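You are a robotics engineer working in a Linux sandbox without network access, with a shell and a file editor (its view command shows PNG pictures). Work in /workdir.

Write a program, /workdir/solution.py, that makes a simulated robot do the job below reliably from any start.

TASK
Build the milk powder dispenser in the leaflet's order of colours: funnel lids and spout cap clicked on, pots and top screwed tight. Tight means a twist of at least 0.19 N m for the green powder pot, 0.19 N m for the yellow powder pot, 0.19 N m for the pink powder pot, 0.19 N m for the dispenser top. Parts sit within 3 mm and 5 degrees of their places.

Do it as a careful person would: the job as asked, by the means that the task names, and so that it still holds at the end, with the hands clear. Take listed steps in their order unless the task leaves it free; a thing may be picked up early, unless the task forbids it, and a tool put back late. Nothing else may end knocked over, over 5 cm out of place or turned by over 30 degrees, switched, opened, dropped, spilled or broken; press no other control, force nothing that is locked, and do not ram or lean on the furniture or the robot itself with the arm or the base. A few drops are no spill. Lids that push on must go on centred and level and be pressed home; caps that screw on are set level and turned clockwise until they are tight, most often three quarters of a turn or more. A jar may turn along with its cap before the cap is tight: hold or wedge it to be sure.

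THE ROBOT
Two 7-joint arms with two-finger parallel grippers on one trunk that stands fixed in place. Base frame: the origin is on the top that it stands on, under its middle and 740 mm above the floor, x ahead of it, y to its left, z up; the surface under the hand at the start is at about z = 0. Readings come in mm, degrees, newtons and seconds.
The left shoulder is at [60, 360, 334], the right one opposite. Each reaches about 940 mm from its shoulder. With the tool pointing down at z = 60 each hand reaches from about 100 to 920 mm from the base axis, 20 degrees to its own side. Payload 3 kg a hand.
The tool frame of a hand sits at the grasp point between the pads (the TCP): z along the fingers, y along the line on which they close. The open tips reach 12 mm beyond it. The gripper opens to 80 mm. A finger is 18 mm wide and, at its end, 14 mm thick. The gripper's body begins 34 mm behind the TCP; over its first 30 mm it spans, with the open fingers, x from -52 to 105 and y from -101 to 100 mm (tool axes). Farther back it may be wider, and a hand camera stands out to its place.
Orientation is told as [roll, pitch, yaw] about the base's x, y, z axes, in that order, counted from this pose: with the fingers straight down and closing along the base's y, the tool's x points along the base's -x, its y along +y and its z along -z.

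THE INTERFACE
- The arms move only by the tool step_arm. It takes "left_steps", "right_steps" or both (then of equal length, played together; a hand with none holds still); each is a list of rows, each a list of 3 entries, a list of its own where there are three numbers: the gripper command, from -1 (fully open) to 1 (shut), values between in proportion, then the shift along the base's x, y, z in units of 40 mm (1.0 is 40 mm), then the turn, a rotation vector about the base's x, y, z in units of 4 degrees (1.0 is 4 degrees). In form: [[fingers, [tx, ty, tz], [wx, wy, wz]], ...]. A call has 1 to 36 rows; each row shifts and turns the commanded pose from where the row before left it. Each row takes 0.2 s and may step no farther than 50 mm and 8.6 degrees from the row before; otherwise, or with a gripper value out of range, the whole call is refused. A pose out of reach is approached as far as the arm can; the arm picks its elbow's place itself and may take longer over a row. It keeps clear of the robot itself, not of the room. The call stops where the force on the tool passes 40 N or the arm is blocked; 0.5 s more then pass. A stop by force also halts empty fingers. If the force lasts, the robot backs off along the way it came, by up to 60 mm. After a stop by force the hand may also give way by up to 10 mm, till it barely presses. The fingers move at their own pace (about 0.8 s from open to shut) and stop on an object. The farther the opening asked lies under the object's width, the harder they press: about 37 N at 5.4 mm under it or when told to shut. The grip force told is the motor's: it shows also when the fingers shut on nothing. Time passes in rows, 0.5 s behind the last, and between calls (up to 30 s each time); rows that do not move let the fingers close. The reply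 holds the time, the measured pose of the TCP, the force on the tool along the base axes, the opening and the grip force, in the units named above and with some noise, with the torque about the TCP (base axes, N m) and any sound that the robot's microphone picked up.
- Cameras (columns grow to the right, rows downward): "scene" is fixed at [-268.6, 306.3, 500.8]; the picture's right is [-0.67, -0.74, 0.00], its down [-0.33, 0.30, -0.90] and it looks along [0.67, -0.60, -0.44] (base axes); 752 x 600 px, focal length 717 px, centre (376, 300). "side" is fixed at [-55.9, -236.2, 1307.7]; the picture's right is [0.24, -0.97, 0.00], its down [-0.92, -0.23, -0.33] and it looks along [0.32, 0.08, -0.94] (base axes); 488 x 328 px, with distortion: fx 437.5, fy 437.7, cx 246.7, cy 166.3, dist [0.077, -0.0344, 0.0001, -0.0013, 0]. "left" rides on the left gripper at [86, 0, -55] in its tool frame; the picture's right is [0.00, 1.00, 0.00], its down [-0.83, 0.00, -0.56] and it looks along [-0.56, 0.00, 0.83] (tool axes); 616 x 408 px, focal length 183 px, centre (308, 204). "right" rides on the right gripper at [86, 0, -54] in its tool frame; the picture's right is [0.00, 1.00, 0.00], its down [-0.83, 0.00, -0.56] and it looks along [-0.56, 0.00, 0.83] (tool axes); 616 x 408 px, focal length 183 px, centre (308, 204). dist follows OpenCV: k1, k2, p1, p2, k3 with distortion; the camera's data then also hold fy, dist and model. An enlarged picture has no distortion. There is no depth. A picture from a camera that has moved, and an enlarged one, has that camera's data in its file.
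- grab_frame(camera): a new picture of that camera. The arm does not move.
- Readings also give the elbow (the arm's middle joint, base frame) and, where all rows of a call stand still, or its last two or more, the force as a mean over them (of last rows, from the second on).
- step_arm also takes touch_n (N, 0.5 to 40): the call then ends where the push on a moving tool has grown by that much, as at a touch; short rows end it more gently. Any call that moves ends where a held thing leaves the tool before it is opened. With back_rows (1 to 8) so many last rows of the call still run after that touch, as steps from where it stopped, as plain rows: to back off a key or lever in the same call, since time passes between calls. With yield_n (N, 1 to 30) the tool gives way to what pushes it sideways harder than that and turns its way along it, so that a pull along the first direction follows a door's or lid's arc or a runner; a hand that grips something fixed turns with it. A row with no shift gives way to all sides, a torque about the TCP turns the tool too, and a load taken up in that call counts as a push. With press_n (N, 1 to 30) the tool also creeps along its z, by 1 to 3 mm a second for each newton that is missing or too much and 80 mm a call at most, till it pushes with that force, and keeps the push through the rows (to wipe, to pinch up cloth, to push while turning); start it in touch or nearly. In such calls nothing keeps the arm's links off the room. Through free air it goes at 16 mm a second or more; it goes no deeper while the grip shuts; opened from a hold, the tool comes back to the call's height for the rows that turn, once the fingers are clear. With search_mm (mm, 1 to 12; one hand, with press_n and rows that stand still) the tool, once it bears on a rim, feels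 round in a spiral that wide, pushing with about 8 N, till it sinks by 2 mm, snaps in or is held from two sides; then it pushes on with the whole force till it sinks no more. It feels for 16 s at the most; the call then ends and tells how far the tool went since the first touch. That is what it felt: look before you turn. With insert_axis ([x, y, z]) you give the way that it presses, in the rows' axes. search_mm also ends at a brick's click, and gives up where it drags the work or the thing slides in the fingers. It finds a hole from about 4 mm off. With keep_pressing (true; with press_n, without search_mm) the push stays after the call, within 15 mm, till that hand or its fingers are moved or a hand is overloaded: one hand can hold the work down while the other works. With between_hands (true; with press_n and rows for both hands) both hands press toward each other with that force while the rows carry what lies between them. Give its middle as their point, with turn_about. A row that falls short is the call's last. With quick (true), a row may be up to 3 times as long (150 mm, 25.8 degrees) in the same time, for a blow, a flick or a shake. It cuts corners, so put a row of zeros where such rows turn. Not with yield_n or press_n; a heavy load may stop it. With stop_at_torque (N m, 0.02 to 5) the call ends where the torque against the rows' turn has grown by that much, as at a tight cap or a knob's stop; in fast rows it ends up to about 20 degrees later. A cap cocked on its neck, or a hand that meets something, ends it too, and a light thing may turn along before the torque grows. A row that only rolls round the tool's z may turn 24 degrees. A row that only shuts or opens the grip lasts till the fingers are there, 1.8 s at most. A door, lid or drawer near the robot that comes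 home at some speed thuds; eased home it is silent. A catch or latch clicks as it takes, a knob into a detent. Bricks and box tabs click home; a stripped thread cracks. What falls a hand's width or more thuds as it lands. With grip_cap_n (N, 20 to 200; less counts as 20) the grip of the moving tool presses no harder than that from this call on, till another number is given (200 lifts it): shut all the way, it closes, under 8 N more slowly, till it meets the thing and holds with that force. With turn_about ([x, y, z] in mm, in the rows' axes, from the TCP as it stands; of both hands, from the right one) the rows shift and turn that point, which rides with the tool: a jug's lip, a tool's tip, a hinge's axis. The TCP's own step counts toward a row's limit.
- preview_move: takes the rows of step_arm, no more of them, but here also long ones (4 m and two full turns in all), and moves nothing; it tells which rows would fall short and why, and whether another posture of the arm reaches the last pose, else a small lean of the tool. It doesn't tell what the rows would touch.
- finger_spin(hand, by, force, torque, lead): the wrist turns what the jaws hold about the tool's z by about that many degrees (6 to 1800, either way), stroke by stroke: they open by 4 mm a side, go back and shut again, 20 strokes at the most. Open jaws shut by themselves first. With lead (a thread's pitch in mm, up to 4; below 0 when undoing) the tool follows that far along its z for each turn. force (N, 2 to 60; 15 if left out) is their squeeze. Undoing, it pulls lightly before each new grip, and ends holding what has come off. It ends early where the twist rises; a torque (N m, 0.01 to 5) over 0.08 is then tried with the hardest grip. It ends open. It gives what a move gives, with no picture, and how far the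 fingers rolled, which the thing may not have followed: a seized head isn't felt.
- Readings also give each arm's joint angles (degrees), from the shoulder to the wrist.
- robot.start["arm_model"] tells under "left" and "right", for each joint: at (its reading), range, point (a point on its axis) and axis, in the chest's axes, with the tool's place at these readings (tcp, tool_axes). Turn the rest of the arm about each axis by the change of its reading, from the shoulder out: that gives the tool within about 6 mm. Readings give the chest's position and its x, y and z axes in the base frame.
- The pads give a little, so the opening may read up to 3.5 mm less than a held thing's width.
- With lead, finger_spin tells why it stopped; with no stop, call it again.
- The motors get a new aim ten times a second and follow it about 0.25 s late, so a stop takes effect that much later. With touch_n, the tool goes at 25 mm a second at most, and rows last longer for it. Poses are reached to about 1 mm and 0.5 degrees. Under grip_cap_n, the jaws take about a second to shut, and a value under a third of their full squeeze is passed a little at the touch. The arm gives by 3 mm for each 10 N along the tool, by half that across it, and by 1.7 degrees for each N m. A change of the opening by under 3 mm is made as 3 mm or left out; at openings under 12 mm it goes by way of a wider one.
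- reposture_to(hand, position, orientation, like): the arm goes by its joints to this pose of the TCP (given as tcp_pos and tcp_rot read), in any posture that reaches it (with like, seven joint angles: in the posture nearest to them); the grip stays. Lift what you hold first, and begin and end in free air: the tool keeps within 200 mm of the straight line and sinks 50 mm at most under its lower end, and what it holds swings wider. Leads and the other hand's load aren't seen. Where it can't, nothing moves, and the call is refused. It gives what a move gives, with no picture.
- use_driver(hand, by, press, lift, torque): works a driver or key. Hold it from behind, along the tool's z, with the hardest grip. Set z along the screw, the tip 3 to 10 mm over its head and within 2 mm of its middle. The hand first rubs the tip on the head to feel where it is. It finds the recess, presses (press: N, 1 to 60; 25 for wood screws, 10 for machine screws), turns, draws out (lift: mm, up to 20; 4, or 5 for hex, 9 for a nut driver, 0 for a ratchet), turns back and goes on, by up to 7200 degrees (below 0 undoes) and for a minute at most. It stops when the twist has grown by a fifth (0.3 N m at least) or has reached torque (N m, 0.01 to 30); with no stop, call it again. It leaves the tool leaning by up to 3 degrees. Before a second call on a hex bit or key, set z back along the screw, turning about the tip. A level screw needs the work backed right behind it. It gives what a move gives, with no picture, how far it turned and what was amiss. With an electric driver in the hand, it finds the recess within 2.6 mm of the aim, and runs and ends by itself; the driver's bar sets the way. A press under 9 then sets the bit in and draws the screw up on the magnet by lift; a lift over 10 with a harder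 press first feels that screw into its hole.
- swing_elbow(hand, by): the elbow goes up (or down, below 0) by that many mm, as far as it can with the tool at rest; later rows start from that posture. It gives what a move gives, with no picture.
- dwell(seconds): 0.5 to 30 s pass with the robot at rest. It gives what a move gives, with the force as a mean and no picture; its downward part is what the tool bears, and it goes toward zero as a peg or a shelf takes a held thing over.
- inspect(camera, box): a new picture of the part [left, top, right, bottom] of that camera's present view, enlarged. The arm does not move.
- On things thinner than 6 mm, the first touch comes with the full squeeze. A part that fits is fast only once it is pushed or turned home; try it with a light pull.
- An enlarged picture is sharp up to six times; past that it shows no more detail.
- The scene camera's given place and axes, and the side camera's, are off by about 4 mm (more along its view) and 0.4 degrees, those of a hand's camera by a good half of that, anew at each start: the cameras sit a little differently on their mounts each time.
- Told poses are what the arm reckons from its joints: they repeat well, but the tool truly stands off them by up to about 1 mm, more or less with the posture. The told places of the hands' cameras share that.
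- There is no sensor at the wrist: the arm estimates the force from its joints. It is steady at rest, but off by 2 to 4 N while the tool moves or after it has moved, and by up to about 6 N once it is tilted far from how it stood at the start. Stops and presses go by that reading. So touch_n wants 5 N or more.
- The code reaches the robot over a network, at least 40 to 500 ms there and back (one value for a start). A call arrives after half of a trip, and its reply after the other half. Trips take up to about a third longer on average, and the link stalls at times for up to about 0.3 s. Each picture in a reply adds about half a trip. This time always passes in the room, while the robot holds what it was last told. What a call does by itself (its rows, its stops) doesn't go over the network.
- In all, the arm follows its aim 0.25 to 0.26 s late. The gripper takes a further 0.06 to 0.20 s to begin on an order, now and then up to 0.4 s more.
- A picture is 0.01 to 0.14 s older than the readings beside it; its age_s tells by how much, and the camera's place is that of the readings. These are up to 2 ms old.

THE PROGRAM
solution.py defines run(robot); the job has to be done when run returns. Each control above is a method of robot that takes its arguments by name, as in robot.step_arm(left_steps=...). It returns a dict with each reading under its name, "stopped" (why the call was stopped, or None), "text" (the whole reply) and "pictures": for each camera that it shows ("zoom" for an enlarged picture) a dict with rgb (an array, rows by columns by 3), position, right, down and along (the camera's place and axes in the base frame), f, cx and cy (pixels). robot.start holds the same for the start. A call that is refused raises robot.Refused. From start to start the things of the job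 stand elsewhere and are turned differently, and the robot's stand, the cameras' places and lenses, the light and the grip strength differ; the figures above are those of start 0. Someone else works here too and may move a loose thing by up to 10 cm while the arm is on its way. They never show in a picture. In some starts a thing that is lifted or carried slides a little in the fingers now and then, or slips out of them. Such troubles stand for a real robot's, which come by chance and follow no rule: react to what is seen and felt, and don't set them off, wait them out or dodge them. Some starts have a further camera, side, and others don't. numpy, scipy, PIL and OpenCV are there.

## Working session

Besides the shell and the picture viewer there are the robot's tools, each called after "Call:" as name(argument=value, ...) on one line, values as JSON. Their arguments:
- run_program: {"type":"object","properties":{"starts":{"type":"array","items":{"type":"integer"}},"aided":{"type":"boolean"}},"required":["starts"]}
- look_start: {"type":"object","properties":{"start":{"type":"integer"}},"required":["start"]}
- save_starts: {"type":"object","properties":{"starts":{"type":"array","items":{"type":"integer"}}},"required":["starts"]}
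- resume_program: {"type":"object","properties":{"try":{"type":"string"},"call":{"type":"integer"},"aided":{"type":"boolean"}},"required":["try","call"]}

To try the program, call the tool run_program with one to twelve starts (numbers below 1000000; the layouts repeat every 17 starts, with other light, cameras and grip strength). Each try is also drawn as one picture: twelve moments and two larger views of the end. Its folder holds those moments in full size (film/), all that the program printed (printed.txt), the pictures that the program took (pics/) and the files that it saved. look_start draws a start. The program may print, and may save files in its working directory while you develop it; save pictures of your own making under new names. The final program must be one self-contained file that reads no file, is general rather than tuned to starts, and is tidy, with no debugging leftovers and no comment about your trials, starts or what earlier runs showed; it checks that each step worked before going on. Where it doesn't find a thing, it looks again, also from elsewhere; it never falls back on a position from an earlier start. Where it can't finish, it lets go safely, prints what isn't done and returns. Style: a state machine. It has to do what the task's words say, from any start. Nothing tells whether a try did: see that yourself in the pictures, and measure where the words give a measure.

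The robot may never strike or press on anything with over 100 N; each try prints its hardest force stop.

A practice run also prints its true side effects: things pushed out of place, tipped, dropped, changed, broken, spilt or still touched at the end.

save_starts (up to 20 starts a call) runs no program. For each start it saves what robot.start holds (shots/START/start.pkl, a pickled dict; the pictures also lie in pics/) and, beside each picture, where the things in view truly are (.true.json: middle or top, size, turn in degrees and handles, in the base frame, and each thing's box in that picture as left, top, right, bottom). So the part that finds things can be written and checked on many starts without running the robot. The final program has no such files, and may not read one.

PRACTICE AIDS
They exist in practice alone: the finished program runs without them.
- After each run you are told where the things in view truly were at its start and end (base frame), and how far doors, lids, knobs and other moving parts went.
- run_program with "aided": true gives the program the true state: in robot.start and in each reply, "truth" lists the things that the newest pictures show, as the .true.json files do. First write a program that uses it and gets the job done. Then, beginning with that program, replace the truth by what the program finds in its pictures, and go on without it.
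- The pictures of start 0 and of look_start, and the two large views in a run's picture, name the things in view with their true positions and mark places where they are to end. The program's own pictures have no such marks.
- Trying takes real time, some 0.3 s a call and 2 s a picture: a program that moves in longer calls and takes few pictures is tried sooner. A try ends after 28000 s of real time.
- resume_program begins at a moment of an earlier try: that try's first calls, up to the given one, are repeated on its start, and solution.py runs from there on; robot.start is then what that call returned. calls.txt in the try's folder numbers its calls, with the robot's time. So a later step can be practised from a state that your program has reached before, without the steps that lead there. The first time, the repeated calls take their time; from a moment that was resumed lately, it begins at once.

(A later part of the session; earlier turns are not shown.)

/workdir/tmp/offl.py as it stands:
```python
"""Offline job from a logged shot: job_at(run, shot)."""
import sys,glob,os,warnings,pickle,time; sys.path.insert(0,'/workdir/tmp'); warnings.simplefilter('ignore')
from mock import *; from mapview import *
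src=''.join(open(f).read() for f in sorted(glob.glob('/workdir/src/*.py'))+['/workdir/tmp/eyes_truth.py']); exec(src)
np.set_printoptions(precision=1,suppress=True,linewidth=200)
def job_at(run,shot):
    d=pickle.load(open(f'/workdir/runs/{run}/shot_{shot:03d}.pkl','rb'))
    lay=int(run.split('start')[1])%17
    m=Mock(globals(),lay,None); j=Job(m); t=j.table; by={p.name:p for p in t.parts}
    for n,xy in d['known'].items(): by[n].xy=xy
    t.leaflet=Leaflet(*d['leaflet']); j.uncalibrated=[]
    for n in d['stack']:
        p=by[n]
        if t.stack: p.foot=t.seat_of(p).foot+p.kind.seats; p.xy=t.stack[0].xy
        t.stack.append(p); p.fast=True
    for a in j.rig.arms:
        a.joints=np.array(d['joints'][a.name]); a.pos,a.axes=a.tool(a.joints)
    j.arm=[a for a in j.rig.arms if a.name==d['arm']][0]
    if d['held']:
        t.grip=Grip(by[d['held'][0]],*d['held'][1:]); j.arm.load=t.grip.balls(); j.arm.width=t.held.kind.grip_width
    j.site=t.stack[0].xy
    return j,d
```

```bash
cd /workdir && cat src/50_eyes.py
```

```text
# ------------------------------------------------------------------- finding

GOOD_FIT, FAIR_FIT, SURE_FIT = 0.33, 0.39, 0.48
FITS = []  # dev
REACH = 900.0
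IN_HAND_ERROR = np.array([2.2, 2.0, 3.5, 10.0])
IN_HAND_NOISE = np.array([0.7, 9.0, 1.0, 2.0])


def colour_match(contrast, colour):
    """From 0 to 1: how well a contrast against a grey ground is that of this colour."""
    chroma = contrast[..., 1] + 1j * contrast[..., 2]
    if colour == "white":
        return np.clip(contrast[..., 0] / 0.3, 0, 1) * np.clip(2 - np.abs(chroma) / 0.1, 0, 1)
    chroma = chroma * np.exp(-1j * np.radians(HUES[colour]))
    return np.clip((chroma.real - 2 * np.abs(chroma.imag)) / 0.18, 0, 1)


def likeness(view, part, spots):
    """From 0 to 1: how much of the part's colour shows where it would be if it stood at these spots."""
    kind = part.kind
    half = min(kind.height, POT.height) / 2
    middles = np.c_[spots, np.full(len(spots), part.top - half)][:, None]
    ground = np.median(view.sample(view.image, middles + (kind.radius + 8 + 0.8 * half) * RING[::5]), 1)
    body = view.sample(view.image, middles + kind.radius * np.vstack([0.8 * RING[::9], 0.55 * RING[4::18]]))
    return colour_match(body - ground[:, None], part.colour).mean(-1)


def axes_along(up):
    return rot_z(np.degrees(np.arctan2(up[..., 1], up[..., 0]))) @ rot_y(np.degrees(np.arccos(np.clip(up[..., 2], -1, 1))))


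class Cover:
    """Tells how much of a part's colours it would cover in a picture, less what it would cover of anything else."""
    DOUBT = 0.35

    def __init__(self, view, part):
        self.view, self.kind = view, part.kind
        profile = np.array(part.kind.profile)[:, :2]
        run = np.r_[0, np.cumsum(norm(np.diff(profile, axis=0)))]
        cuts = np.linspace(0, run[-1], int(3.5 * run[-1] / part.kind.radius) + 2)
        radius, height = (np.interp(cuts, run, column)[:, None, None] for column in profile.T)
        radii, levels, ring = (radius[1:] + radius[:-1]) / 2, (height[1:] + height[:-1]) / 2, RING[::6]
        self.points = radii * ring + (levels - part.kind.height / 2) * UP
        self.areas = radii * (np.diff(height, axis=0) * ring - np.diff(radius, axis=0) * UP) * 2 * np.pi / len(ring)
        members = part.all_members
        feet = [member.foot - members[0].foot for member in members]
        self.colours = np.array([[m.colour for m, foot in zip(members, feet) if foot <= level][-1] for level in levels.flat])
        contrast, self.clear = view.image - np.median(view.image, (0, 1)), view.open_pixels()
        maps = {colour: self.clear * (colour_match(contrast, colour) - self.DOUBT) for colour in set(self.colours)}
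        self.maps = {colour: cv2.GaussianBlur(image.astype(np.float32), (0, 0), 4) for colour, image in maps.items()}

    def marks(self, middles, ups):
        """The mark of each pose and the area that it shows, both in square millimetres at the table's distance."""
        turns = np.swapaxes(axes_along(ups), 1, 2)[:, None]
        points = middles[:, None, None] + self.points @ turns
        sight = self.view.eye - points
        shown = np.maximum((self.areas @ turns * sight).sum(-1), 0) * norm(sight) ** -3 * self.view.frames(points)
        shown *= (self.view.eye[2] / unit(self.view.eye - middles)[:, 2, None, None]) ** 2
        matches = np.zeros(shown.shape)
        for colour, image in self.maps.items():
            matches[:, self.colours == colour] = self.view.sample(image, points[:, self.colours == colour])
        return (shown * matches).sum((1, 2)), (shown * self.view.sample(self.clear, points)).sum((1, 2))

    def poses(self, point):
        """Middles and axes of the best poses on the line of sight to a point, each in another turn."""
        def distinct(marks, ups, count):
            picked = []
            for i in np.argsort(-marks):
                if len(picked) < count and np.all(ups[picked] @ ups[i] < 0.92):
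                    picked.append(i)
            return picked

        random, eye, kind = np.random.default_rng(0), self.view.eye, self.kind
        ups = unit(random.normal(size=(2500, 3)))
        along = random.uniform(-1, 1, (len(ups), 1)) * max(kind.height / 2 - 15, 0) * ups
        levels = kind.depth(ups) + np.maximum(random.uniform(-55, 55, len(ups)), 0) + along[:, 2]
        middles = eye + np.outer((levels - eye[2]) / (point[2] - eye[2]), point - eye) - along
        middles[:, :2] += random.normal(0, 7, (len(ups), 2))
        marks = self.marks(middles, ups)[0]
        picked = distinct(marks, ups, 16)
        for size in (6.0, 6.0, 4.0, 4.0, 2.5, 1.5):
            shape = (len(picked), 40, 3)
            spread = size * (np.arange(shape[1]) > 0)[:, None]
            ups = unit(ups[picked][:, None] + spread / max(kind.height / 2, 45) * random.normal(size=shape)).reshape(-1, 3)
            middles = (middles[picked][:, None] + spread * 0.7 * random.normal(size=shape)).reshape(-1, 3)
            middles += (eye - middles) * (np.maximum(kind.depth(ups) - middles[:, 2], 0) / (eye[2] - middles[:, 2]))[:, None]
            marks = self.marks(middles, ups)[0]
            picked = marks.reshape(shape[:2]).argmax(1) + shape[1] * np.arange(shape[0])
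        marks, middles, ups = marks[picked], middles[picked], ups[picked]
        return [(middles[i], ups[i]) for i in distinct(marks, ups, 8) if marks[i] > max(0.8 * marks.max(), 0)]


def fit_lying(view, kind, middle, up, reach, pitch=1.3):
    """A fit near this pose; its foot lies under the middle, at the level that the part rests on."""
    fit = fit_outline(view, [(kind.profile, 0.0)], middle - up * kind.height / 2, axes_along(up), reach, pitch=pitch)
    middle = fit.foot + fit.up * kind.height / 2
    sight, rise = view.eye - middle, middle[2] - kind.depth(fit.up)
    return replace(fit, foot=at(middle, rise) if rise > 2 + 0.025 * sight[2] else at(middle - sight * rise / sight[2], 0))


def fit_near(view, kind, middle, up, reach):
    """A fit that is free in all ways."""
    tilt = min(10.0, 500 / kind.height)
    return fit_lying(view, kind, middle, up, (reach, reach, reach, tilt, tilt), 0.3 * (reach + 1))


def in_line(view, point, level):
    """Where the line of sight to a point passes a level."""
    return view.eye + (point - view.eye) * (view.eye[2] - level) / (view.eye[2] - point[2])


def plain_fits(view, kind, point, reach):
    """Fits for the ways in which a part can lie on the bare table, in line with a point of its upper end."""
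    xy = in_line(view, point, kind.height - min(kind.height, POT.height) / 2)
    fits = [fit_lying(view, kind, at(xy, kind.height / 2), up, (reach, reach, 0, 0)) for up in (UP, -UP)]
    if kind is LID:
        leaning = fit_lying(view, kind, at(fits[1].foot, kind.height / 2), -UP, (6, 6, 0, 30, 30), 2.0)
        fits += [replace(leaning, foot=at(leaning.foot, 0))] * int(leaning.up[2] > -0.98)
    elif kind.height <= POT.height:
        middle = in_line(view, point, kind.radius)
        fits += [fit_lying(view, kind, middle, up, (0, reach, reach, 0, 15), 2.0) for up in RING[::6]]
    return fits


def best_fit(kind, fits):
    """A closed top shows its upright outline also when the part is upside down, so that one has to win clearly."""
    return max(fits, key=lambda fit: fit.quality + 0.09 * (kind in (CAP, TOP) and fit.up[2] < -0.5))


def fit_fallen(view, part, point):
    """The best fit among all ways in which a part can lie in line with a point. Plain poses go before odd ones."""
    kind, cover = part.kind, Cover(view, part)
    fits, poses = plain_fits(view, kind, point, 22.0), cover.poses(point)
    if len(part.members) > 1:
        fits += [fit_lying(view, kind, in_line(view, middle, kind.radius), unit(up * [1, 1, 0]), (0, 12, 16, 0, 12), 2.0)
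                 for middle, up in poses[:3] if abs(up[2]) < 0.8]
    else:
        poses = [(middle, sign * up) for middle, up in poses[:4] for sign in (1, -1)]
    odd = [fit_near(view, kind, middle, up, 4.0) for middle, up in poses]
    fits += [replace(fit, quality=fit.quality - 0.03) for fit in odd]
    for fit in fits:
        fit.cover, area = np.ravel(cover.marks((fit.foot + kind.depth(fit.up) * UP)[None], fit.up[None]))
        fit.share = fit.cover / max(area, 1.0) + Cover.DOUBT
    FITS[:] = fits  # dev
    return best_fit(kind, [fit for fit in fits if fit.share > 0.6] or [Fit(at(point, 0), UP, 0.0)])


def find_leaflet(views):
    """The pose of the card whose edges show best, with a mark from 0 to 1."""
    def border(margin):
        along, down = np.linspace(0.04, 0.96, 8), np.linspace(0.1, 0.95, 5)
        across = np.r_[along, along[::2], 0 * down + margin / 420, 0 * down + 1 - margin / 420]
        down = np.r_[0 * along + 1 - margin / 300, 0 * along[::2] + margin / 300, down, down]
        return Leaflet(np.zeros(2), 0.0).face(across, down)

    def marks(poses, margin):
        turns = np.swapaxes(rot_z(poses[:, 2]), 1, 2)
        inner, outer = (border(m) @ turns + poses[:, None] * [1, 1, 0] for m in (margin, -margin))
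        total, count = 0.0, 0.0
        for view, (light, clear) in zip(views, images):
            shown = view.sample(clear, inner) * view.sample(clear, outer)
            step = np.tanh((view.sample(light, inner) - view.sample(light, outer)) / 0.2)
            total, count = total + (shown * step).sum(-1), count + shown.sum(-1)
        return total / (0.5 * count + 8 * len(views))

    images = [(cv2.GaussianBlur(view.image[..., 0], (0, 0), 0.8), view.open_pixels()) for view in views]
    poses = grid_of(np.arange(150.0, REACH, 16), np.arange(-600.0, 600, 16), np.arange(-170.0, -9, 4))
    behind = (unit(poses[:, :2]) * rot_z(poses[:, 2])[:, :2, 1]).sum(-1)
    poses = poses[(behind > 0.3) & (norm(poses[:, :2]) > 300) & (norm(poses[:, :2]) < REACH)]
    coarse = np.concatenate([marks(poses[i:i + 5000], 14.0) for i in range(0, len(poses), 5000)])
    nudges = grid_of(*[np.linspace(-1, 1, 7)] * 3) * [12, 12, 3]
    poses = poses[np.argsort(-coarse)[:30]]
    for size, margin in ((1.0, 6.0), (0.35, 4.0)):
        poses = (poses[:, None] + size * nudges).reshape(-1, 3)
        fine = marks(poses, margin)
        poses = poses[np.argsort(-fine)[:10]]
    return Leaflet(poses[0, :2], poses[0, 2]), fine.max()


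def read_order(view, leaflet):
    """The order of colours in the leaflet's first eight cells, or None where it is not clear."""
    shares = np.zeros((4, len(HUES)))
    for cell in range(8):
        across, down = np.meshgrid(cell % 4 + np.linspace(0.1, 0.9, 24), cell // 4 + np.linspace(0.05, 0.7, 20))
        points = leaflet.face(across / 4, 0.12 + 0.29 * down).reshape(-1, 3)
        seen, colours = view.sees(points), view.sample(view.image, points)
        if seen.mean() > 0.7:
            contrast = colours[seen] - np.median(colours[seen], 0)
            shares[cell // 2] += [colour_match(contrast, colour).mean() for colour in HUES]
    order = shares.argmax(1)
    ranked = np.sort(shares, 1)
    if len(set(order)) < 4 or np.any(ranked[:, -1] < 1.5 * ranked[:, -2] + 0.01):
        return None
    return [list(HUES)[i] for i in order]


class Eyes:
    """Finds and measures things with the hands' cameras."""

    def __init__(self, rig, table):
        self.rig, self.table = rig, table
        self.lens, self.mount = {}, {}
        for arm in rig.arms:
            picture = rig.robot.start["pictures"][arm.name]
            self.mount[arm] = (np.array(picture["position"]) - arm.pos) @ arm.axes
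            self.lens[arm] = View(picture, self.mount[arm], NO_LOAD)
            self.lens[arm].axes = arm.axes.T @ self.lens[arm].axes
        self.bias = np.zeros(4)

    def view(self, arm, point=None, size=50.0, loaded=True):
        """A new picture; with a point, enlarged so as to show that far around it."""
        if point is None:
            picture = self.rig.call("grab_frame", camera=arm.name)["pictures"][arm.name]
        else:
            lens, local = self.lens[arm], (point - arm.pos) @ arm.axes
            whole = np.array(lens.image.shape[1::-1]) / 2
            stretch = norm(local - lens.eye) * lens.scale(local) / lens.focal
            half = whole * np.clip(size * lens.scale(local) * stretch / whole[1], 1 / 6, 1)
            middle = np.clip(lens.pixels(local), half, 2 * whole - half)
            box = np.r_[middle - half, middle + half].tolist()
            picture = self.rig.call("inspect", camera=arm.name, box=box)["pictures"]["zoom"]
        own = arm.all_balls()
        own = own if loaded else own[:len(own) - len(arm.load)]
        blockers = np.vstack([MAST, own, self.rig.other(arm).all_balls()])
        return View(picture, arm.pos + arm.axes @ self.mount[arm], blockers)

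    def _fit(self, view, part, xy, reach, depth=0.0):
        pieces = [(p.kind.profile, p.foot) for p in self.table.pile(part)][-3:]
        fit = fit_outline(view, pieces, at(xy, 0), np.eye(3), (reach, reach, depth, 0))
        fit.quality *= min(1.0, 1.5 * likeness(view, part, fit.foot[None, :2])[0])
        return fit

    def _standing(self, view, part, fit):
        """Whether a part that seems upright on the table shows the dark mouth of a spout just if it has one."""
        mouth = fit.foot + (part.top - 1) * UP
        inner, outer = (np.median(view.sample(view.image, mouth + radius * RING[::9])[:, 0]) for radius in (4, 17))
        return part.foot > 0 or fit.up[2] < 0.98 or (inner < outer - 0.4) == (part.all_members[-1].kind is LID)

    def _readings(self, view, point, rival):
        """Fits of a part near a point, and of the pieces that it may have come apart in."""
        for pieces in [[rival], *rival.breaks()]:
            for part in (piece for piece in pieces if piece.colour == rival.colour):
                fit = fit_fallen(view, part, point) if part.fallen else self._fit(view, part, point, 22.0)
                self.note("candidate", part, point, fit)  # dev
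                if fit.quality > SURE_FIT and self._standing(view, part, fit) and (part is rival or not fit.foot[2]):
                    yield fit, part, rival, pieces

    def _identify(self, arm, point, rivals):
        """Tells which of the rivals is near a point, if any, and notes its place.

        That it is tipped or in pieces is only believed once two looks agree."""
        view = self.view(arm, point, max(70.0, rivals[0].kind.height + 10))
        found = [reading for rival in rivals for reading in self._readings(view, point, rival)]
        if not found:
            return None
        most = max(1.0, *(fit.cover for fit, *_ in found))
        mark = lambda fit, part, rival, _: fit.quality + 0.3 * (fit.cover / most if part.fallen else 1) + 0.05 * (part is rival)
        fit, part, rival, pieces = max(found, key=lambda reading: mark(*reading))
        seen = replace(part, xy=fit.foot[:2], up=fit.up, rise=fit.foot[2])
        if (seen.tipped or part is not rival) and not any(map(seen.agrees, rival.glimpses)):
            rival.glimpses += (seen,)
            return rival
        if part is not rival:
            self.table.split(rival, pieces)
        self.table.place(part, seen.xy)
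        part.up, part.rise = seen.up, seen.rise
        return rival

    def _in_sight(self, view, part, spots, others):
        """Whether the part would show at these spots, in line with none of the others."""
        middles = np.c_[spots, np.full(len(spots), part.foot + part.kind.height / 2)]
        sight = middles[:, None] + np.linspace(0, 0.9, 30)[:, None] * (view.eye - middles)[:, None]
        shown = view.sees(middles[:, None] + part.kind.radius * RING[::9]).all(-1)
        shown &= self.table.leaflet.distance(sight).min(-1) > 12
        for other in others:
            half = min(other.kind.height, POT.height) / 2
            for point in other.middle + np.outer([-1, 0, 1], (other.kind.height / 2 - half) * other.up):
                shown &= norm(np.cross(unit(middles - view.eye), point - view.eye)) > np.hypot(other.kind.radius, half) + 6
        return shown

    def _others(self, part):
        """What else is known to be on the table."""
        return [p for p in self.table.parts if p.xy is not None and p not in [self.table.held, *self.table.pile(part)]]

    def _candidates(self, view, part):
        """Points that show the part's colour and that no known part accounts for, best first.

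        A fallen part may lie against things of other colours; a fallen pile is looked for by one pot."""
        others = self._others(part)
        if part.fallen:
            others = [p for p in others if part.colour in [member.colour for member in p.all_members]]
        if len(part.members) > 1:
            part = Part(POT, part.colour, fallen=True)
        spots = grid_of(np.arange(-300.0, REACH, 6), np.arange(-REACH, REACH, 6))
        spots = spots[(norm(spots) < REACH) & view.frames(np.c_[spots, np.full(len(spots), part.foot)])]
        if part.xy is not None:
            spots = spots[(norm(spots - part.xy) < 130) & (norm(spots - part.xy) > 30)]
        marks = likeness(view, part, spots) if len(spots) else np.zeros(0)
        spots = spots[np.argsort(-marks)[:min((marks > (0.35 if part.fallen else 0.6)).sum(), 1500)]]
        while len(spots := spots[self._in_sight(view, part, spots, others)]):
            near = norm(spots - spots[0]) < 1.6 * part.kind.radius
            yield at(spots[near][:12].mean(0), part.foot + part.kind.height / 2)
            spots = spots[~near]

    def read_leaflet(self):
        """Finds the leaflet and gives its order of colours, or None."""
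        views = [self.view(arm) for arm in self.rig.arms]
        leaflet, mark = find_leaflet(views)
        self.note("leaflet", leaflet, mark)  # dev
        if mark < 0.45:
            return None
        middle = leaflet.face(0.5, 0.45)
        for arm in sorted(self.rig.arms, key=lambda arm: norm(arm.pos - middle)):
            order = read_order(self.view(arm, middle, 220.0), leaflet)
            if order:
                self.table.leaflet = leaflet
                return order
        return None

    def scan(self, arm):
        """Checks the known places in one wide picture, and takes a close look at colours that show elsewhere."""
        table, view = self.table, self.view(arm)
        parts = [p for p in table.stack if p.kind is not CAP][-1:] + table.loose()
        parts, unsure = [p for p in parts if p.xy is None or not p.fallen], []
        for part in parts:
            if part.xy is None or not self._in_sight(view, part, part.xy[None], self._others(part))[0]:
                unsure.append(part)
            elif likeness(view, part, part.xy + 5 * RING[::18, :2]).max() < 0.35:
                table.place(part, None)
                unsure.append(part)
            elif norm(part.middle - view.eye) < 280 and part.foot == 0:
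                fit = self._fit(view, part, part.xy, 12.0)
                if fit.quality > SURE_FIT:
                    table.place(part, fit.foot)
        for part in unsure:
            for point in islice(self._candidates(view, part), 3 * (part in table.parts)):
                rivals = [p for p in table.parts if p.colour == part.colour and p is not part
                          and (p in unsure or (part.fallen and p in table.loose() and not p.fallen))]
                if self._identify(arm, point, [part, *rivals]) is part:
                    break

    def measure(self, arm, part, depth=4.0):
        """Where the foot of the part's pile is seen, from near by; None if it is not there."""
        fit = self._fit(self.view(arm, part.middle, part.kind.size + 24), part, part.xy, 6.0 + depth, depth)
        self.note("measure", part, fit.foot, fit.quality)  # dev
        return fit.foot if fit.quality > GOOD_FIT else None

    def locate(self, arm, part):
        """Notes the part's exact place. Its apparent size and the table's known level both tell its distance."""
        if part.fallen:
            view = self.view(arm, part.middle, part.kind.size + 34)
            fit = fit_near(view, part.kind, part.middle, part.up, 8.0)
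            if len(part.members) < 2:
                trusted = 0.08 if part.rise or 0.3 < abs(part.up[2]) < 0.98 else -0.04
                plain = plain_fits(view, part.kind, part.middle, 14.0)
                fit = best_fit(part.kind, [replace(fit, quality=fit.quality + trusted), *plain])
            self.note("lies", part, part.middle, fit)  # dev
            part.xy, part.up, part.rise = fit.foot[:2], fit.up, fit.foot[2]
            if part.tipped or fit.quality < FAIR_FIT:
                return fit.quality > FAIR_FIT
            part.fallen = False
        foot = self.measure(arm, part)
        if foot is None:
            return False
        sight = at(foot, part.middle[2]) - arm.pos - arm.axes @ self.mount[arm]
        self.table.place(part, foot - 0.5 * sight * foot[2] / sight[2])
        return True

    def calibrate(self, arm, sightings):
        """Corrects the camera's place from one part's foot as seen with the hand in different turns."""
        rows = np.vstack([np.c_[np.eye(3)[:, :2], -axes] for _, axes in sightings])
        feet = np.concatenate([foot for foot, _ in sightings])
        solution = np.linalg.lstsq(rows, feet, rcond=None)[0]
        self.note("calibrate", arm.name, solution, rows @ solution - feet)  # dev
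        if np.abs(rows @ solution - feet).max() > 1.5 or norm(solution[2:]) > 12:
            return False
        self.mount[arm] = self.mount[arm] + solution[2:]
        return True

    def in_hand(self, arm, fresh=False):
        """Notes how the held part sits now. As much as a fresh grip seems to be off by may be the camera's error."""
        grip = self.table.grip
        kind = grip.part.kind
        foot, up = arm.pos + arm.axes @ grip.foot, arm.axes @ grip.up
        axes = np.c_[np.cross(arm.axes[:, 1], up), arm.axes[:, 1], up]
        view = self.view(arm, foot + up * kind.height / 2, kind.size + 22, loaded=False)
        fit = fit_outline(view, [(kind.profile, 0.0)], foot, axes, (7, 1.3, 9, 12), trust=0.02)
        shift = (fit.foot - foot + (fit.up - up) * kind.height / 2) @ axes
        change = np.r_[shift, np.degrees(np.arcsin(fit.up @ axes[:, 0]))]
        self.note("in_hand", grip.part, change, fit.quality, fresh)  # dev
        if fit.quality < GOOD_FIT:
            return False
        if fresh:
            self.bias = np.clip(change, -IN_HAND_ERROR, IN_HAND_ERROR)
        change = change - np.clip(change, np.minimum(self.bias, 0), np.maximum(self.bias, 0))
        if np.any(np.abs(change) > IN_HAND_NOISE):
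            tipped = axes @ rot_y(change[3] if abs(change[3]) > IN_HAND_NOISE[3] else 0.0)[:, 2]
            foot = foot + axes @ (change[:3] * [1, 0, 1]) + (up - tipped) * kind.height / 2
            grip.foot, grip.up = (foot - arm.pos) @ arm.axes, tipped @ arm.axes
            arm.load = grip.balls()
        return True
```

```bash
cd /workdir && ls runs/041_start115 && wc -l runs/041_start115/calls.txt && tail -30 runs/041_start115/calls.txt | cut -c1-200; ls runs/041_start115/pics | tail -20
```

```text
calls.txt
film
film.png
pics
printed.txt
solution.py
965 runs/041_start115/calls.txt
936 1837.6 s reposture_to
937 1837.7 s grab_frame
938 1838.1 s inspect
939 1847.5 s reposture_to
940 1850.7 s reposture_to
941 1850.8 s grab_frame
942 1851.2 s inspect
943 1851.6 s inspect
944 1851.9 s inspect
945 1855.3 s reposture_to
946 1858.5 s reposture_to
947 1858.7 s grab_frame
948 1859.0 s inspect
949 1869.1 s reposture_to
950 1872.3 s reposture_to
951 1872.4 s grab_frame
952 1872.8 s inspect
953 1873.1 s inspect
954 1873.5 s inspect
955 1876.9 s reposture_to
956 1880.2 s reposture_to
957 1880.3 s grab_frame
958 1880.6 s inspect
959 1890.5 s reposture_to
960 1893.7 s reposture_to
961 1893.8 s grab_frame
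962 1894.2 s inspect
963 1894.5 s inspect
964 1894.9 s inspect
965 1899.7 s reposture_to
982_zoom.json
982_zoom.png
983_zoom.json
983_zoom.png
986_right.json
986_right.png
987_zoom.json
987_zoom.png
990_right.json
990_right.png
991_zoom.json
991_zoom.png
992_zoom.json
992_zoom.png
993_zoom.json
993_zoom.png
996_right.json
996_right.png
997_zoom.json
997_zoom.png
```

View /workdir/runs/041_start115/film.png

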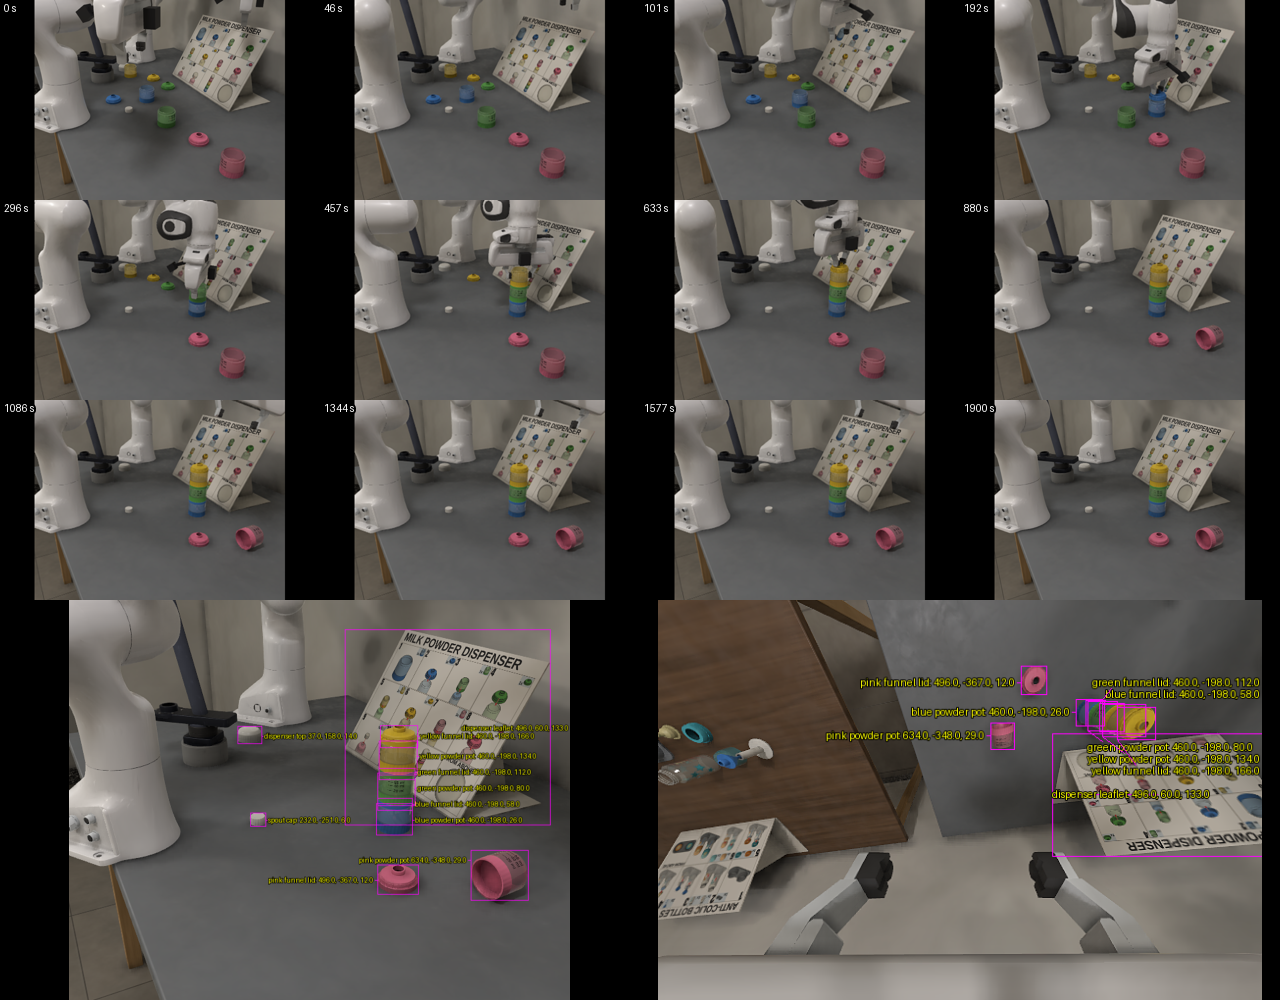

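```bash
cd /workdir && cat tmp/shots.py; sed -n 1,60p tmp/t_any.py; awk '{print}' runs/041_start115/calls.txt | sed -n 540,640p | awk '{printf "%s:%s:%s  ", $1,$2,$4}'; cat runs/041_start115/pics/990_right.json; cat runs/041_start115/pics/996_right.json
```

```text
import pickle,glob,sys,cv2,numpy as np
def load(run):
    out=[]
    for f in sorted(glob.glob(f'/workdir/runs/{run}/shot_*.pkl')):
        d=pickle.load(open(f,'rb')); d['cam']['rgb']=cv2.imdecode(d['cam']['rgb'],1); d['n']=int(f[-7:-4]); d['run']=run; out.append(d)
    return out
def sheet(items,cols,w,out='/workdir/tmp/m.png'):
    ims=[]
    for im,t in items:
        im=cv2.resize(im,(w,int(w*408/616)),interpolation=cv2.INTER_AREA)[...,::-1].copy(); cv2.putText(im,t,(3,14),0,.45,(0,0,255),1); ims.append(im)
    while len(ims)%cols: ims.append(ims[0]*0)
    cv2.imwrite(out,np.vstack([np.hstack(ims[i:i+cols]) for i in range(0,len(ims),cols)]))
if __name__=='__main__':
    cols,w=int(sys.argv[1]),int(sys.argv[2]); items=[]
    for a in sys.argv[3:]:
        run,ns=a.split(':'); S=load(run)
        if ns=='?': print(run,' '.join(f"{d['n']}{d['tag'][:2]}" for d in S)); continue
        for x in ns.split(','):
            lo,hi=(x.split('-')*2)[:2]
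            items+=[(d['cam']['rgb'],f"{run[4:]} {d['n']} {d['tag']} {d['part']} {d['arm']}") for d in S if int(lo)<=d['n']<=int(hi)]
    if items: sheet(items,cols,w)
exec(open('/workdir/tmp/offl.py').read())
import cv2,json
from shots import sheet
np.set_printoptions(precision=2,suppress=True,linewidth=200)
def pic(run,n):
    f=glob.glob(f'/workdir/runs/{run}/pics/{n:03d}_*.png')[0]; c=json.load(open(f[:-4]+'.json')); c={k:np.array(v) for k,v in c.items()}
    c['rgb']=cv2.imread(f)[...,::-1].copy(); return c
ST=pickle.load(open('/workdir/shots/0/start.pkl','rb')); A=Arm('right',ST); P0=ST['pictures']['right']
LENS=A.axes.T@np.array([P0[k] for k in ('right','down','along')]).T
def view_at(run,n,wide):
    c=pic(run,n); w=pic(run,wide); axes=np.array([w[k] for k in ('right','down','along')]).T@LENS.T
    pos=w['position']-axes@[86,0,-54.5]
    return View(c,c['position'].astype(float),np.vstack([A.hand_balls(pos,axes,80.0),MAST])),c['rgb']
def stack(n):
    t=Table(); st=[t.part(k,c) for c in HUES for k in (POT,LID)]; st[0].xy=np.zeros(2); t.stack=[st[0]]
    for p in st[1:n]: t.mount(p)
    return t.stack
def draw(im,v,kind,fit,col):
    axes=axes_along(fit.up); foot=fit.foot+UP*kind.depth(fit.up)-fit.up*kind.height/2
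    pts,_,_=outline([(kind.profile,0.0)],(v.eye-foot)@axes)
    for p in v.pixels(foot+pts@axes.T): cv2.circle(im,(int(p[0]+.5),int(p[1]+.5)),1,col,-1)
def zooms(run,point,first):
    wide=None
    for f in sorted(glob.glob(f'/workdir/runs/{run}/pics/*.png')):
        n=int(os.path.basename(f)[:3])
        if 'zoom' not in f: wide=n; continue
        if n<first: continue
        c=json.load(open(f[:-4]+'.json')); d=np.array(point)-c['position']; z=d@c['along']
        u,v=c['f']*(d@c['right'])/z+c['cx'],c['f']*(d@c['down'])/z+c['cy']
        if z>0 and abs(u-308)<130 and abs(v-204)<100: yield n,wide
def rivals(p): return [p]+[q for b in p.breaks() for q in b if q.colour==p.colour]
if __name__=='__main__':
  cases=[('035_start104',[229,-171,39],110,[Part(POT,'blue')],470),('035_start110',[482,-127,61],188,rivals(joined(stack(3))),999),
       ('035_start109',[421,-119,30],347,rivals(joined(stack(5))),999)]
  items=[]
  for run,point,first,parts,last in cases:
    zs=[z for z in zooms(run,point,first) if z[0]<last]; seen=[]
    for n,wide in zs:
        v,im=view_at(run,n,wide)
        if any(norm(v.eye-e)<20 for e in seen) or len(seen)>=5: continue
        seen.append(v.eye); best=None
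        for part in parts:
            t0=time.time(); fit=fit_fallen(v,part,np.array(point)+[6,-6,0],22.0)
            print(run,n,'eye z %.0f'%v.eye[2],len(part.members),'foot',fit.foot.round(),'up',fit.up,'q %.2f c %.0f'%(fit.quality,fit.cover),'plain %.2f'%max(f.quality for f in FITS[0][:-len(FITS[1]) or None]),'%.1fs'%(time.time()-t0))
            if best is None or fit.quality>best[0]: best=(fit.quality,part,fit)
        if best: draw(im,v,best[1].kind,best[2],(255,0,0))
        items.append((im,f'{run[-3:]}:{n}'))
  sheet(items,4,400)
540:1007.3:reposture_to  541:1007.5:grab_frame  542:1007.8:inspect  543:1008.1:inspect  544:1008.4:inspect  545:1011.8:reposture_to  546:1015.0:reposture_to  547:1015.1:grab_frame  548:1015.5:inspect  549:1023.3:reposture_to  550:1026.5:reposture_to  551:1026.7:grab_frame  552:1027.0:inspect  553:1027.4:inspect  554:1027.7:inspect  555:1031.1:reposture_to  556:1034.3:reposture_to  557:1034.5:grab_frame  558:1034.8:inspect  559:1043.1:reposture_to  560:1046.3:reposture_to  561:1046.5:grab_frame  562:1046.8:inspect  563:1047.1:inspect  564:1047.4:inspect  565:1050.8:reposture_to  566:1054.0:reposture_to  567:1054.2:grab_frame  568:1054.5:inspect  569:1064.4:reposture_to  570:1067.5:reposture_to  571:1067.7:grab_frame  572:1068.1:inspect  573:1068.4:inspect  574:1068.8:inspect  575:1072.3:reposture_to  576:1075.5:reposture_to  577:1075.7:grab_frame  578:1076.0:inspect  579:1085.7:reposture_to  580:1088.9:reposture_to  581:1089.0:grab_frame  582:1089.4:inspect  583:1089.8:inspect  584:1090.2:inspect  585:1093.6:reposture_to  586:1096.8:reposture_to  587:1097.0:grab_frame  588:1097.3:inspect  589:1106.8:reposture_to  590:1110.0:reposture_to  591:1110.2:grab_frame  592:1110.6:inspect  593:1110.9:inspect  594:1111.2:inspect  595:1114.7:reposture_to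  596:1117.8:reposture_to  597:1118.0:grab_frame  598:1118.3:inspect  599:1128.0:reposture_to  600:1131.2:reposture_to  601:1131.4:grab_frame  602:1131.8:inspect  603:1132.1:inspect  604:1132.6:inspect  605:1136.0:reposture_to  606:1139.2:reposture_to  607:1139.3:grab_frame  608:1139.7:inspect  609:1148.9:reposture_to  610:1152.1:reposture_to  611:1152.2:grab_frame  612:1152.6:inspect  613:1152.9:inspect  614:1153.3:inspect  615:1156.7:reposture_to  616:1159.9:reposture_to  617:1160.1:grab_frame  618:1160.4:inspect  619:1170.2:reposture_to  620:1173.3:reposture_to  621:1173.5:grab_frame  622:1173.9:inspect  623:1174.3:inspect  624:1174.6:inspect  625:1178.0:reposture_to  626:1181.2:reposture_to  627:1181.4:grab_frame  628:1181.7:inspect  629:1190.4:reposture_to  630:1193.6:reposture_to  631:1193.8:grab_frame  632:1194.2:inspect  633:1194.5:inspect  634:1194.8:inspect  635:1198.2:reposture_to  636:1201.4:reposture_to  637:1201.6:grab_frame  638:1201.9:inspect  639:1211.0:reposture_to  640:1214.2:reposture_to  {"position": [721.4, -245.7, 101.2], "right": [0.7437, -0.6685, -0.0012], "down": [-0.2899, -0.3242, 0.9005], "along": [-0.6023, -0.6693, -0.4349], "f": 183.4, "cx": 308.0, "cy": 204.0, "age_s": 0.027}{"position": [314.3, -331.6, 533.9], "right": [-0.0034, 1.0, 0.003], "down": [0.8255, 0.0011, 0.5645], "along": [0.5645, 0.0045, -0.8255], "f": 183.4, "cx": 308.0, "cy": 204.0, "age_s": 0.021}
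```

```bash
cd /workdir && cat src/20_room.py src/30_rig.py
```

```text
# ---------------------------------------------------------------------- room

LEAFLET_HALF_WIDTH = 210.0
LEAFLET_FOOT, LEAFLET_TOP = np.array([-90.0, 4.0]), np.array([60.0, 263.0])
LEAFLET_BACK = 98.0
WALL_BEARINGS = np.array([76.0, 90.0, 104.0, 166.0, 180.0, 194.0])


@dataclass
class Leaflet:
    """The leaning card; its axes run to its right, toward the wall behind it, and up."""
    middle: np.ndarray
    yaw: float

    def local(self, points):
        return (points - at(self.middle, 0)) @ rot_z(self.yaw)

    def face(self, across, down):
        """Points of the printed face, by fractions of its width and height from the top left."""
        across, down = np.broadcast_arrays(np.asarray(across, float), np.asarray(down, float))
        side = LEAFLET_TOP + down[..., None] * (LEAFLET_FOOT - LEAFLET_TOP)
        local = np.concatenate([((2 * across - 1) * LEAFLET_HALF_WIDTH)[..., None], side], -1)
        return local @ rot_z(self.yaw).T + at(self.middle, 0)

    def distance(self, points):
        u, n, z = np.moveaxis(self.local(points), -1, 0)
        run, rise = unit(LEAFLET_TOP - LEAFLET_FOOT)
        front = (LEAFLET_FOOT[0] - n) * rise + (z - LEAFLET_FOOT[1]) * run
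        section = np.maximum(np.maximum(front, z - LEAFLET_TOP[1] - 3), n - LEAFLET_BACK)
        beside = np.abs(u) - LEAFLET_HALF_WIDTH
        return np.hypot(np.maximum(section, 0), np.maximum(beside, 0)) + np.minimum(np.maximum(section, beside), 0)

    def walls(self, discs):
        """Planes, as normal and offset, short of the walls behind the card and to its left.

        The card may stand askew, so each wall is taken in three turns, just beyond the card and these free discs."""
        feet = np.array([[-LEAFLET_HALF_WIDTH, LEAFLET_BACK, 0], [LEAFLET_HALF_WIDTH, LEAFLET_BACK, 0]])
        discs = np.vstack([discs, feet @ rot_z(self.yaw).T + at(self.middle, 20.0)])
        normals = rot_z(self.yaw + WALL_BEARINGS)[:, :2, 0]
        return np.c_[normals, (discs[:, :2] @ normals.T + discs[:, 2:]).max(0)]


def gap_to_posts(body, posts):
    """Least gap between each set of balls and upright cylinders, given as rows of x, y, radius, top."""
    x, y, radius, top = posts.T
    beside = np.hypot(body[..., 0:1] - x, body[..., 1:2] - y) - radius
    above = body[..., 2:3] - top
    outside = np.hypot(np.maximum(beside, 0), np.maximum(above, 0)) + np.minimum(np.maximum(beside, above), 0)
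    return (outside - body[..., 3:]).min((-1, -2), initial=1e3)


@dataclass
class Scene:
    """What one arm has to keep clear of. Gaps are counted beyond a safety margin."""
    arm: Arm
    posts: np.ndarray
    stands: np.ndarray
    leaflet: Leaflet
    walls: np.ndarray
    other: np.ndarray
    opening: float = None
    load: np.ndarray = None
    floor: float = None

    def _room_gap(self, body, margin):
        card = self.leaflet.distance(body[..., :3]) - margin
        walls = (self.walls[:, 2] - body[..., :2] @ self.walls[:, :2].T).min(-1)
        return (np.minimum(card, walls) - body[..., 3]).min(-1)

    def hand_gap(self, pos, axes):
        """Without a floor, the fingers and their load may go down to the table and close to the card."""
        body = self.arm.hand_balls(pos, axes, self.opening, self.load)
        lowest = body[..., 2] - body[..., 3]
        above = lowest[..., :len(PALM)].min(-1) - 6 if self.floor is None else lowest.min(-1) - self.floor
        bare = body[..., :len(PALM) + 2 * len(FINGER), :]
        room = self._room_gap(body, 10 if self.floor else np.where(np.arange(body.shape[-2]) < len(PALM), 10, 1))
        return np.min([gap_to_posts(body, self.posts) - 4, gap_to_posts(bare, self.stands) - 3, room, above,
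                       gap_between(body, MAST) - 8, gap_between(body, self.other) - 8], 0)

    def gap(self, joints):
        joints = np.asarray(joints, float)
        if joints.ndim > 2 or len(joints) > 200:
            flat = joints.reshape(-1, 7)
            return np.concatenate([self.gap(flat[i:i + 200]) for i in range(0, len(flat), 200)]).reshape(joints.shape[:-1])
        (foot, upper, fore, wrist), tool = self.arm.link_balls(joints)
        hand = self.arm.hand_balls(*tool, self.opening, self.load)
        links = np.concatenate([upper, fore, wrist], -2)
        trunk = np.concatenate([foot, upper], -2)
        return np.min([self.hand_gap(*tool), self._room_gap(links, 18),
                       gap_to_posts(links, np.vstack([self.posts, self.stands])) - 12,
                       (links[..., 2] - links[..., 3]).min(-1) - (self.floor or 0) - 15,
                       gap_between(links, MAST) - 12, gap_between(links, self.other) - 20,
                       gap_between(np.concatenate([wrist, hand], -2), trunk) - 8,
                       gap_between(hand, fore) - 5], 0)

    def path_gap(self, paths):
        """Least gap along predicted straight moves; negative where a joint would run out."""
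        return np.minimum(self.gap(paths).min(-1), 10 * (self.arm.slack(paths).min(-1) - 2))


class Route:
    """Joins two postures by free straight lines in joint space, with two trees grown toward each other."""
    SPREAD = np.array([60.0, 45, 50, 45, 60, 45, 70])

    def __init__(self, scene, start, goal):
        self.scene, self.ends = scene, np.array([start, goal])
        self.end_gaps = scene.gap(self.ends)
        self.random = np.random.default_rng()
        self.wish = 0.0

    def find(self):
        """The postures after the start, or None."""
        for self.wish, rounds in ((16.0, 150), (0.0, 900)):
            trees = [[(self.ends[0], None)], [(self.ends[1], None)]]
            for turn in range(rounds):
                grown, met = trees[turn % 2], trees[1 - turn % 2]
                if turn:
                    self._grow(grown, self._sample(grown))
                if self._grow(met, grown[-1][0]):
                    path = self._branch(trees[0][-1])[::-1] + self._branch(trees[1][-1])[1:]
                    return self._shortened(path)[1:]
        return None

    def _spare(self, joints):
        """The gap beyond what is asked for; near a tight end, less is asked."""
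        away = np.abs(joints[:, None] - self.ends) @ JOINT_LEVER
        return self.scene.gap(joints) - np.minimum((self.end_gaps - 2 + 0.02 * away).min(-1), self.wish)

    def _advance(self, a, b):
        """The farthest free posture on the line from a to b, and whether that is b."""
        line = np.linspace(a, b, int(np.abs(b - a) @ JOINT_LEVER / 20) + 2)
        for first in range(0, len(line), 24):
            blocked = np.flatnonzero(self._spare(line[first:first + 24]) < 0)
            if len(blocked):
                return line[max(first + blocked[0] - 3, 0)], False
        return b, True

    def _sample(self, tree):
        """The freest of a few postures, near the tree or near the direct line."""
        if self.random.uniform() < 0.5:
            centre = tree[self.random.integers(len(tree))][0]
        else:
            centre = self.ends[0] + self.random.uniform() * (self.ends[1] - self.ends[0])
        aims = centre + self.random.uniform(0.15, 1.0) * self.SPREAD * self.random.normal(size=(8, 7))
        aims = np.clip(aims, self.scene.arm.low + 4, self.scene.arm.high - 4)
        return aims[np.argmax(np.minimum(self.scene.gap(aims), 60))]

    def _grow(self, tree, aim):
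        near = tree[int(np.argmin(np.abs(np.array([node[0] for node in tree]) - aim) @ JOINT_LEVER))]
        end, arrived = self._advance(near[0], aim)
        if arrived or np.any(end != near[0]):
            tree.append((end, near))
        return arrived

    @staticmethod
    def _branch(node):
        chain = []
        while node:
            chain.append(node[0])
            node = node[1]
        return chain

    def _shortened(self, path):
        if len(path) == 2:
            return path
        for _ in range(2):
            path = [*(p for a, b in zip(path, path[1:]) for p in np.linspace(a, b, 4)[:-1]), path[-1]][::-1]
            short, i = [path[0]], 0
            while i < len(path) - 1:
                i = next(j for j in range(len(path) - 1, i, -1) if j == i + 1 or self._advance(path[i], path[j])[1])
                short.append(path[i])
            path = short
        return path


# -------------------------------------------------------------------- moving

class Rig:
    """The robot's controls, with the readings of both arms kept up to date."""

    def __init__(self, robot):
        self.robot = robot
        self.arms = [Arm(name, robot.start) for name in ("right", "left")]
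        self.sounds = []

    def other(self, arm):
        return self.arms[arm is self.arms[0]]

    def call(self, control, **arguments):
        try:
            reply = getattr(self.robot, control)(**arguments)
        except self.robot.Refused as refusal:
            raise Refusal(f"{control} was refused: {refusal}") from refusal
        if "left_tcp_pos" in reply:
            for arm in self.arms:
                arm.read(reply)
        self.sounds += [line for line in reply["text"].split("\n") if line.startswith("heard")]
        return reply

    def heard(self, *words):
        return any(word in sound for sound in self.sounds for word in words)

    def step(self, arm, shift=(0, 0, 0), turn=(0, 0, 0), pace=20.0, spin=8.0, rows=1, may_stop=False, **options):
        """Shifts and turns the tool evenly. Tells whether the move was stopped early."""
        count = int(np.ceil(max(norm(shift) / pace, norm(turn) / spin, rows)))
        row = [float(1 - arm.opening / 40), (np.array(shift) / count / 40).tolist(), (np.array(turn) / count / 4).tolist()]
        for done in range(0, count, 36):
            reply = self.call("step_arm", **{f"{arm.name}_steps": [row] * min(36, count - done)}, **options)
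            if reply["stopped"] and not may_stop:
                raise Trouble(f"the {arm.name} hand was stopped: {reply['stopped']}")
            if "out of reach" in reply["text"]:
                raise Trouble(f"the {arm.name} hand fell short")
            if reply["stopped"]:
                return True
        return False

    def move(self, arm, pos, axes=None, **options):
        """Straight move to a pose."""
        turn = np.zeros(3) if axes is None else vec_of(axes @ arm.axes.T)
        return self.step(arm, pos - arm.pos, turn, **options)

    def settle(self, arm, pos, axes, within=0.5):
        """Straight move, repeated until the measured pose agrees."""
        for _ in range(3):
            if norm(pos - arm.pos) <= within and norm(vec_of(axes @ arm.axes.T)) <= within:
                break
            self.move(arm, pos, axes, pace=12.0)

    def grip(self, arm, opening, **options):
        arm.opening = opening
        self.step(arm, **options)

    def travel(self, scene, goal):
        """Goes along a free route to a posture. Tells whether there was one that the robot accepts."""
        arm = scene.arm
        for _ in range(2):
            route = Route(scene, arm.joints, goal).find()
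            if route is None:
                return False
            for end in route:
                if len(arm.load):
                    self.glide(scene, end)
                if not self.reposture(arm, arm.joints, end):
                    break
            else:
                return True
        return False

    def glide(self, scene, end):
        """Carries a load slowly toward a posture, in straight moves, as far as those are free and lead there."""
        arm = scene.arm
        needed = min(scene.gap([arm.joints, end]).min() - 2, 8)
        for aim in np.linspace(arm.joints, end, int(np.abs(end - arm.joints).max() / 90) + 2)[1:]:
            pos, axes = arm.tool(aim)
            path = arm.follow(arm.joints, pos - arm.pos, vec_of(axes @ arm.axes.T))
            onward = np.linspace(path[-1], aim, 5)
            if (scene.path_gap(np.vstack([path, onward])) < needed or np.abs(path[-1] - aim).max() > 40
                    or arm.agility(path).min() < 15):
                return
            self.move(arm, pos, axes, pace=24.0)

    def reposture(self, arm, start, end):
        """One line in joint space, in pieces that keep the tool's track straight and a load slow. False if refused."""
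        span = np.abs(end - start)
        if span.max() < 0.5:
            return True
        track = arm.tool(np.linspace(start, end, 9))[0]
        if norm(track - np.linspace(track[0], track[-1], 9)).max() < 40 and span[:6].max() < (22 if len(arm.load) else 70):
            pos, axes = arm.tool(end)
            try:
                reply = self.call("reposture_to", hand=arm.name, position=pos.tolist(),
                                  orientation=angles_of(axes @ TOOL_DOWN).tolist(), like=end.tolist())
            except Refusal:
                if span[:6].max() < 6:
                    return False
            else:
                if reply["stopped"] or norm(arm.pos - pos) > 8:
                    raise Trouble(f"the {arm.name} arm did not arrive: {reply['stopped']}")
                return True
        middle = (start + end) / 2
        return self.reposture(arm, start, middle) and self.reposture(arm, middle, end)
```

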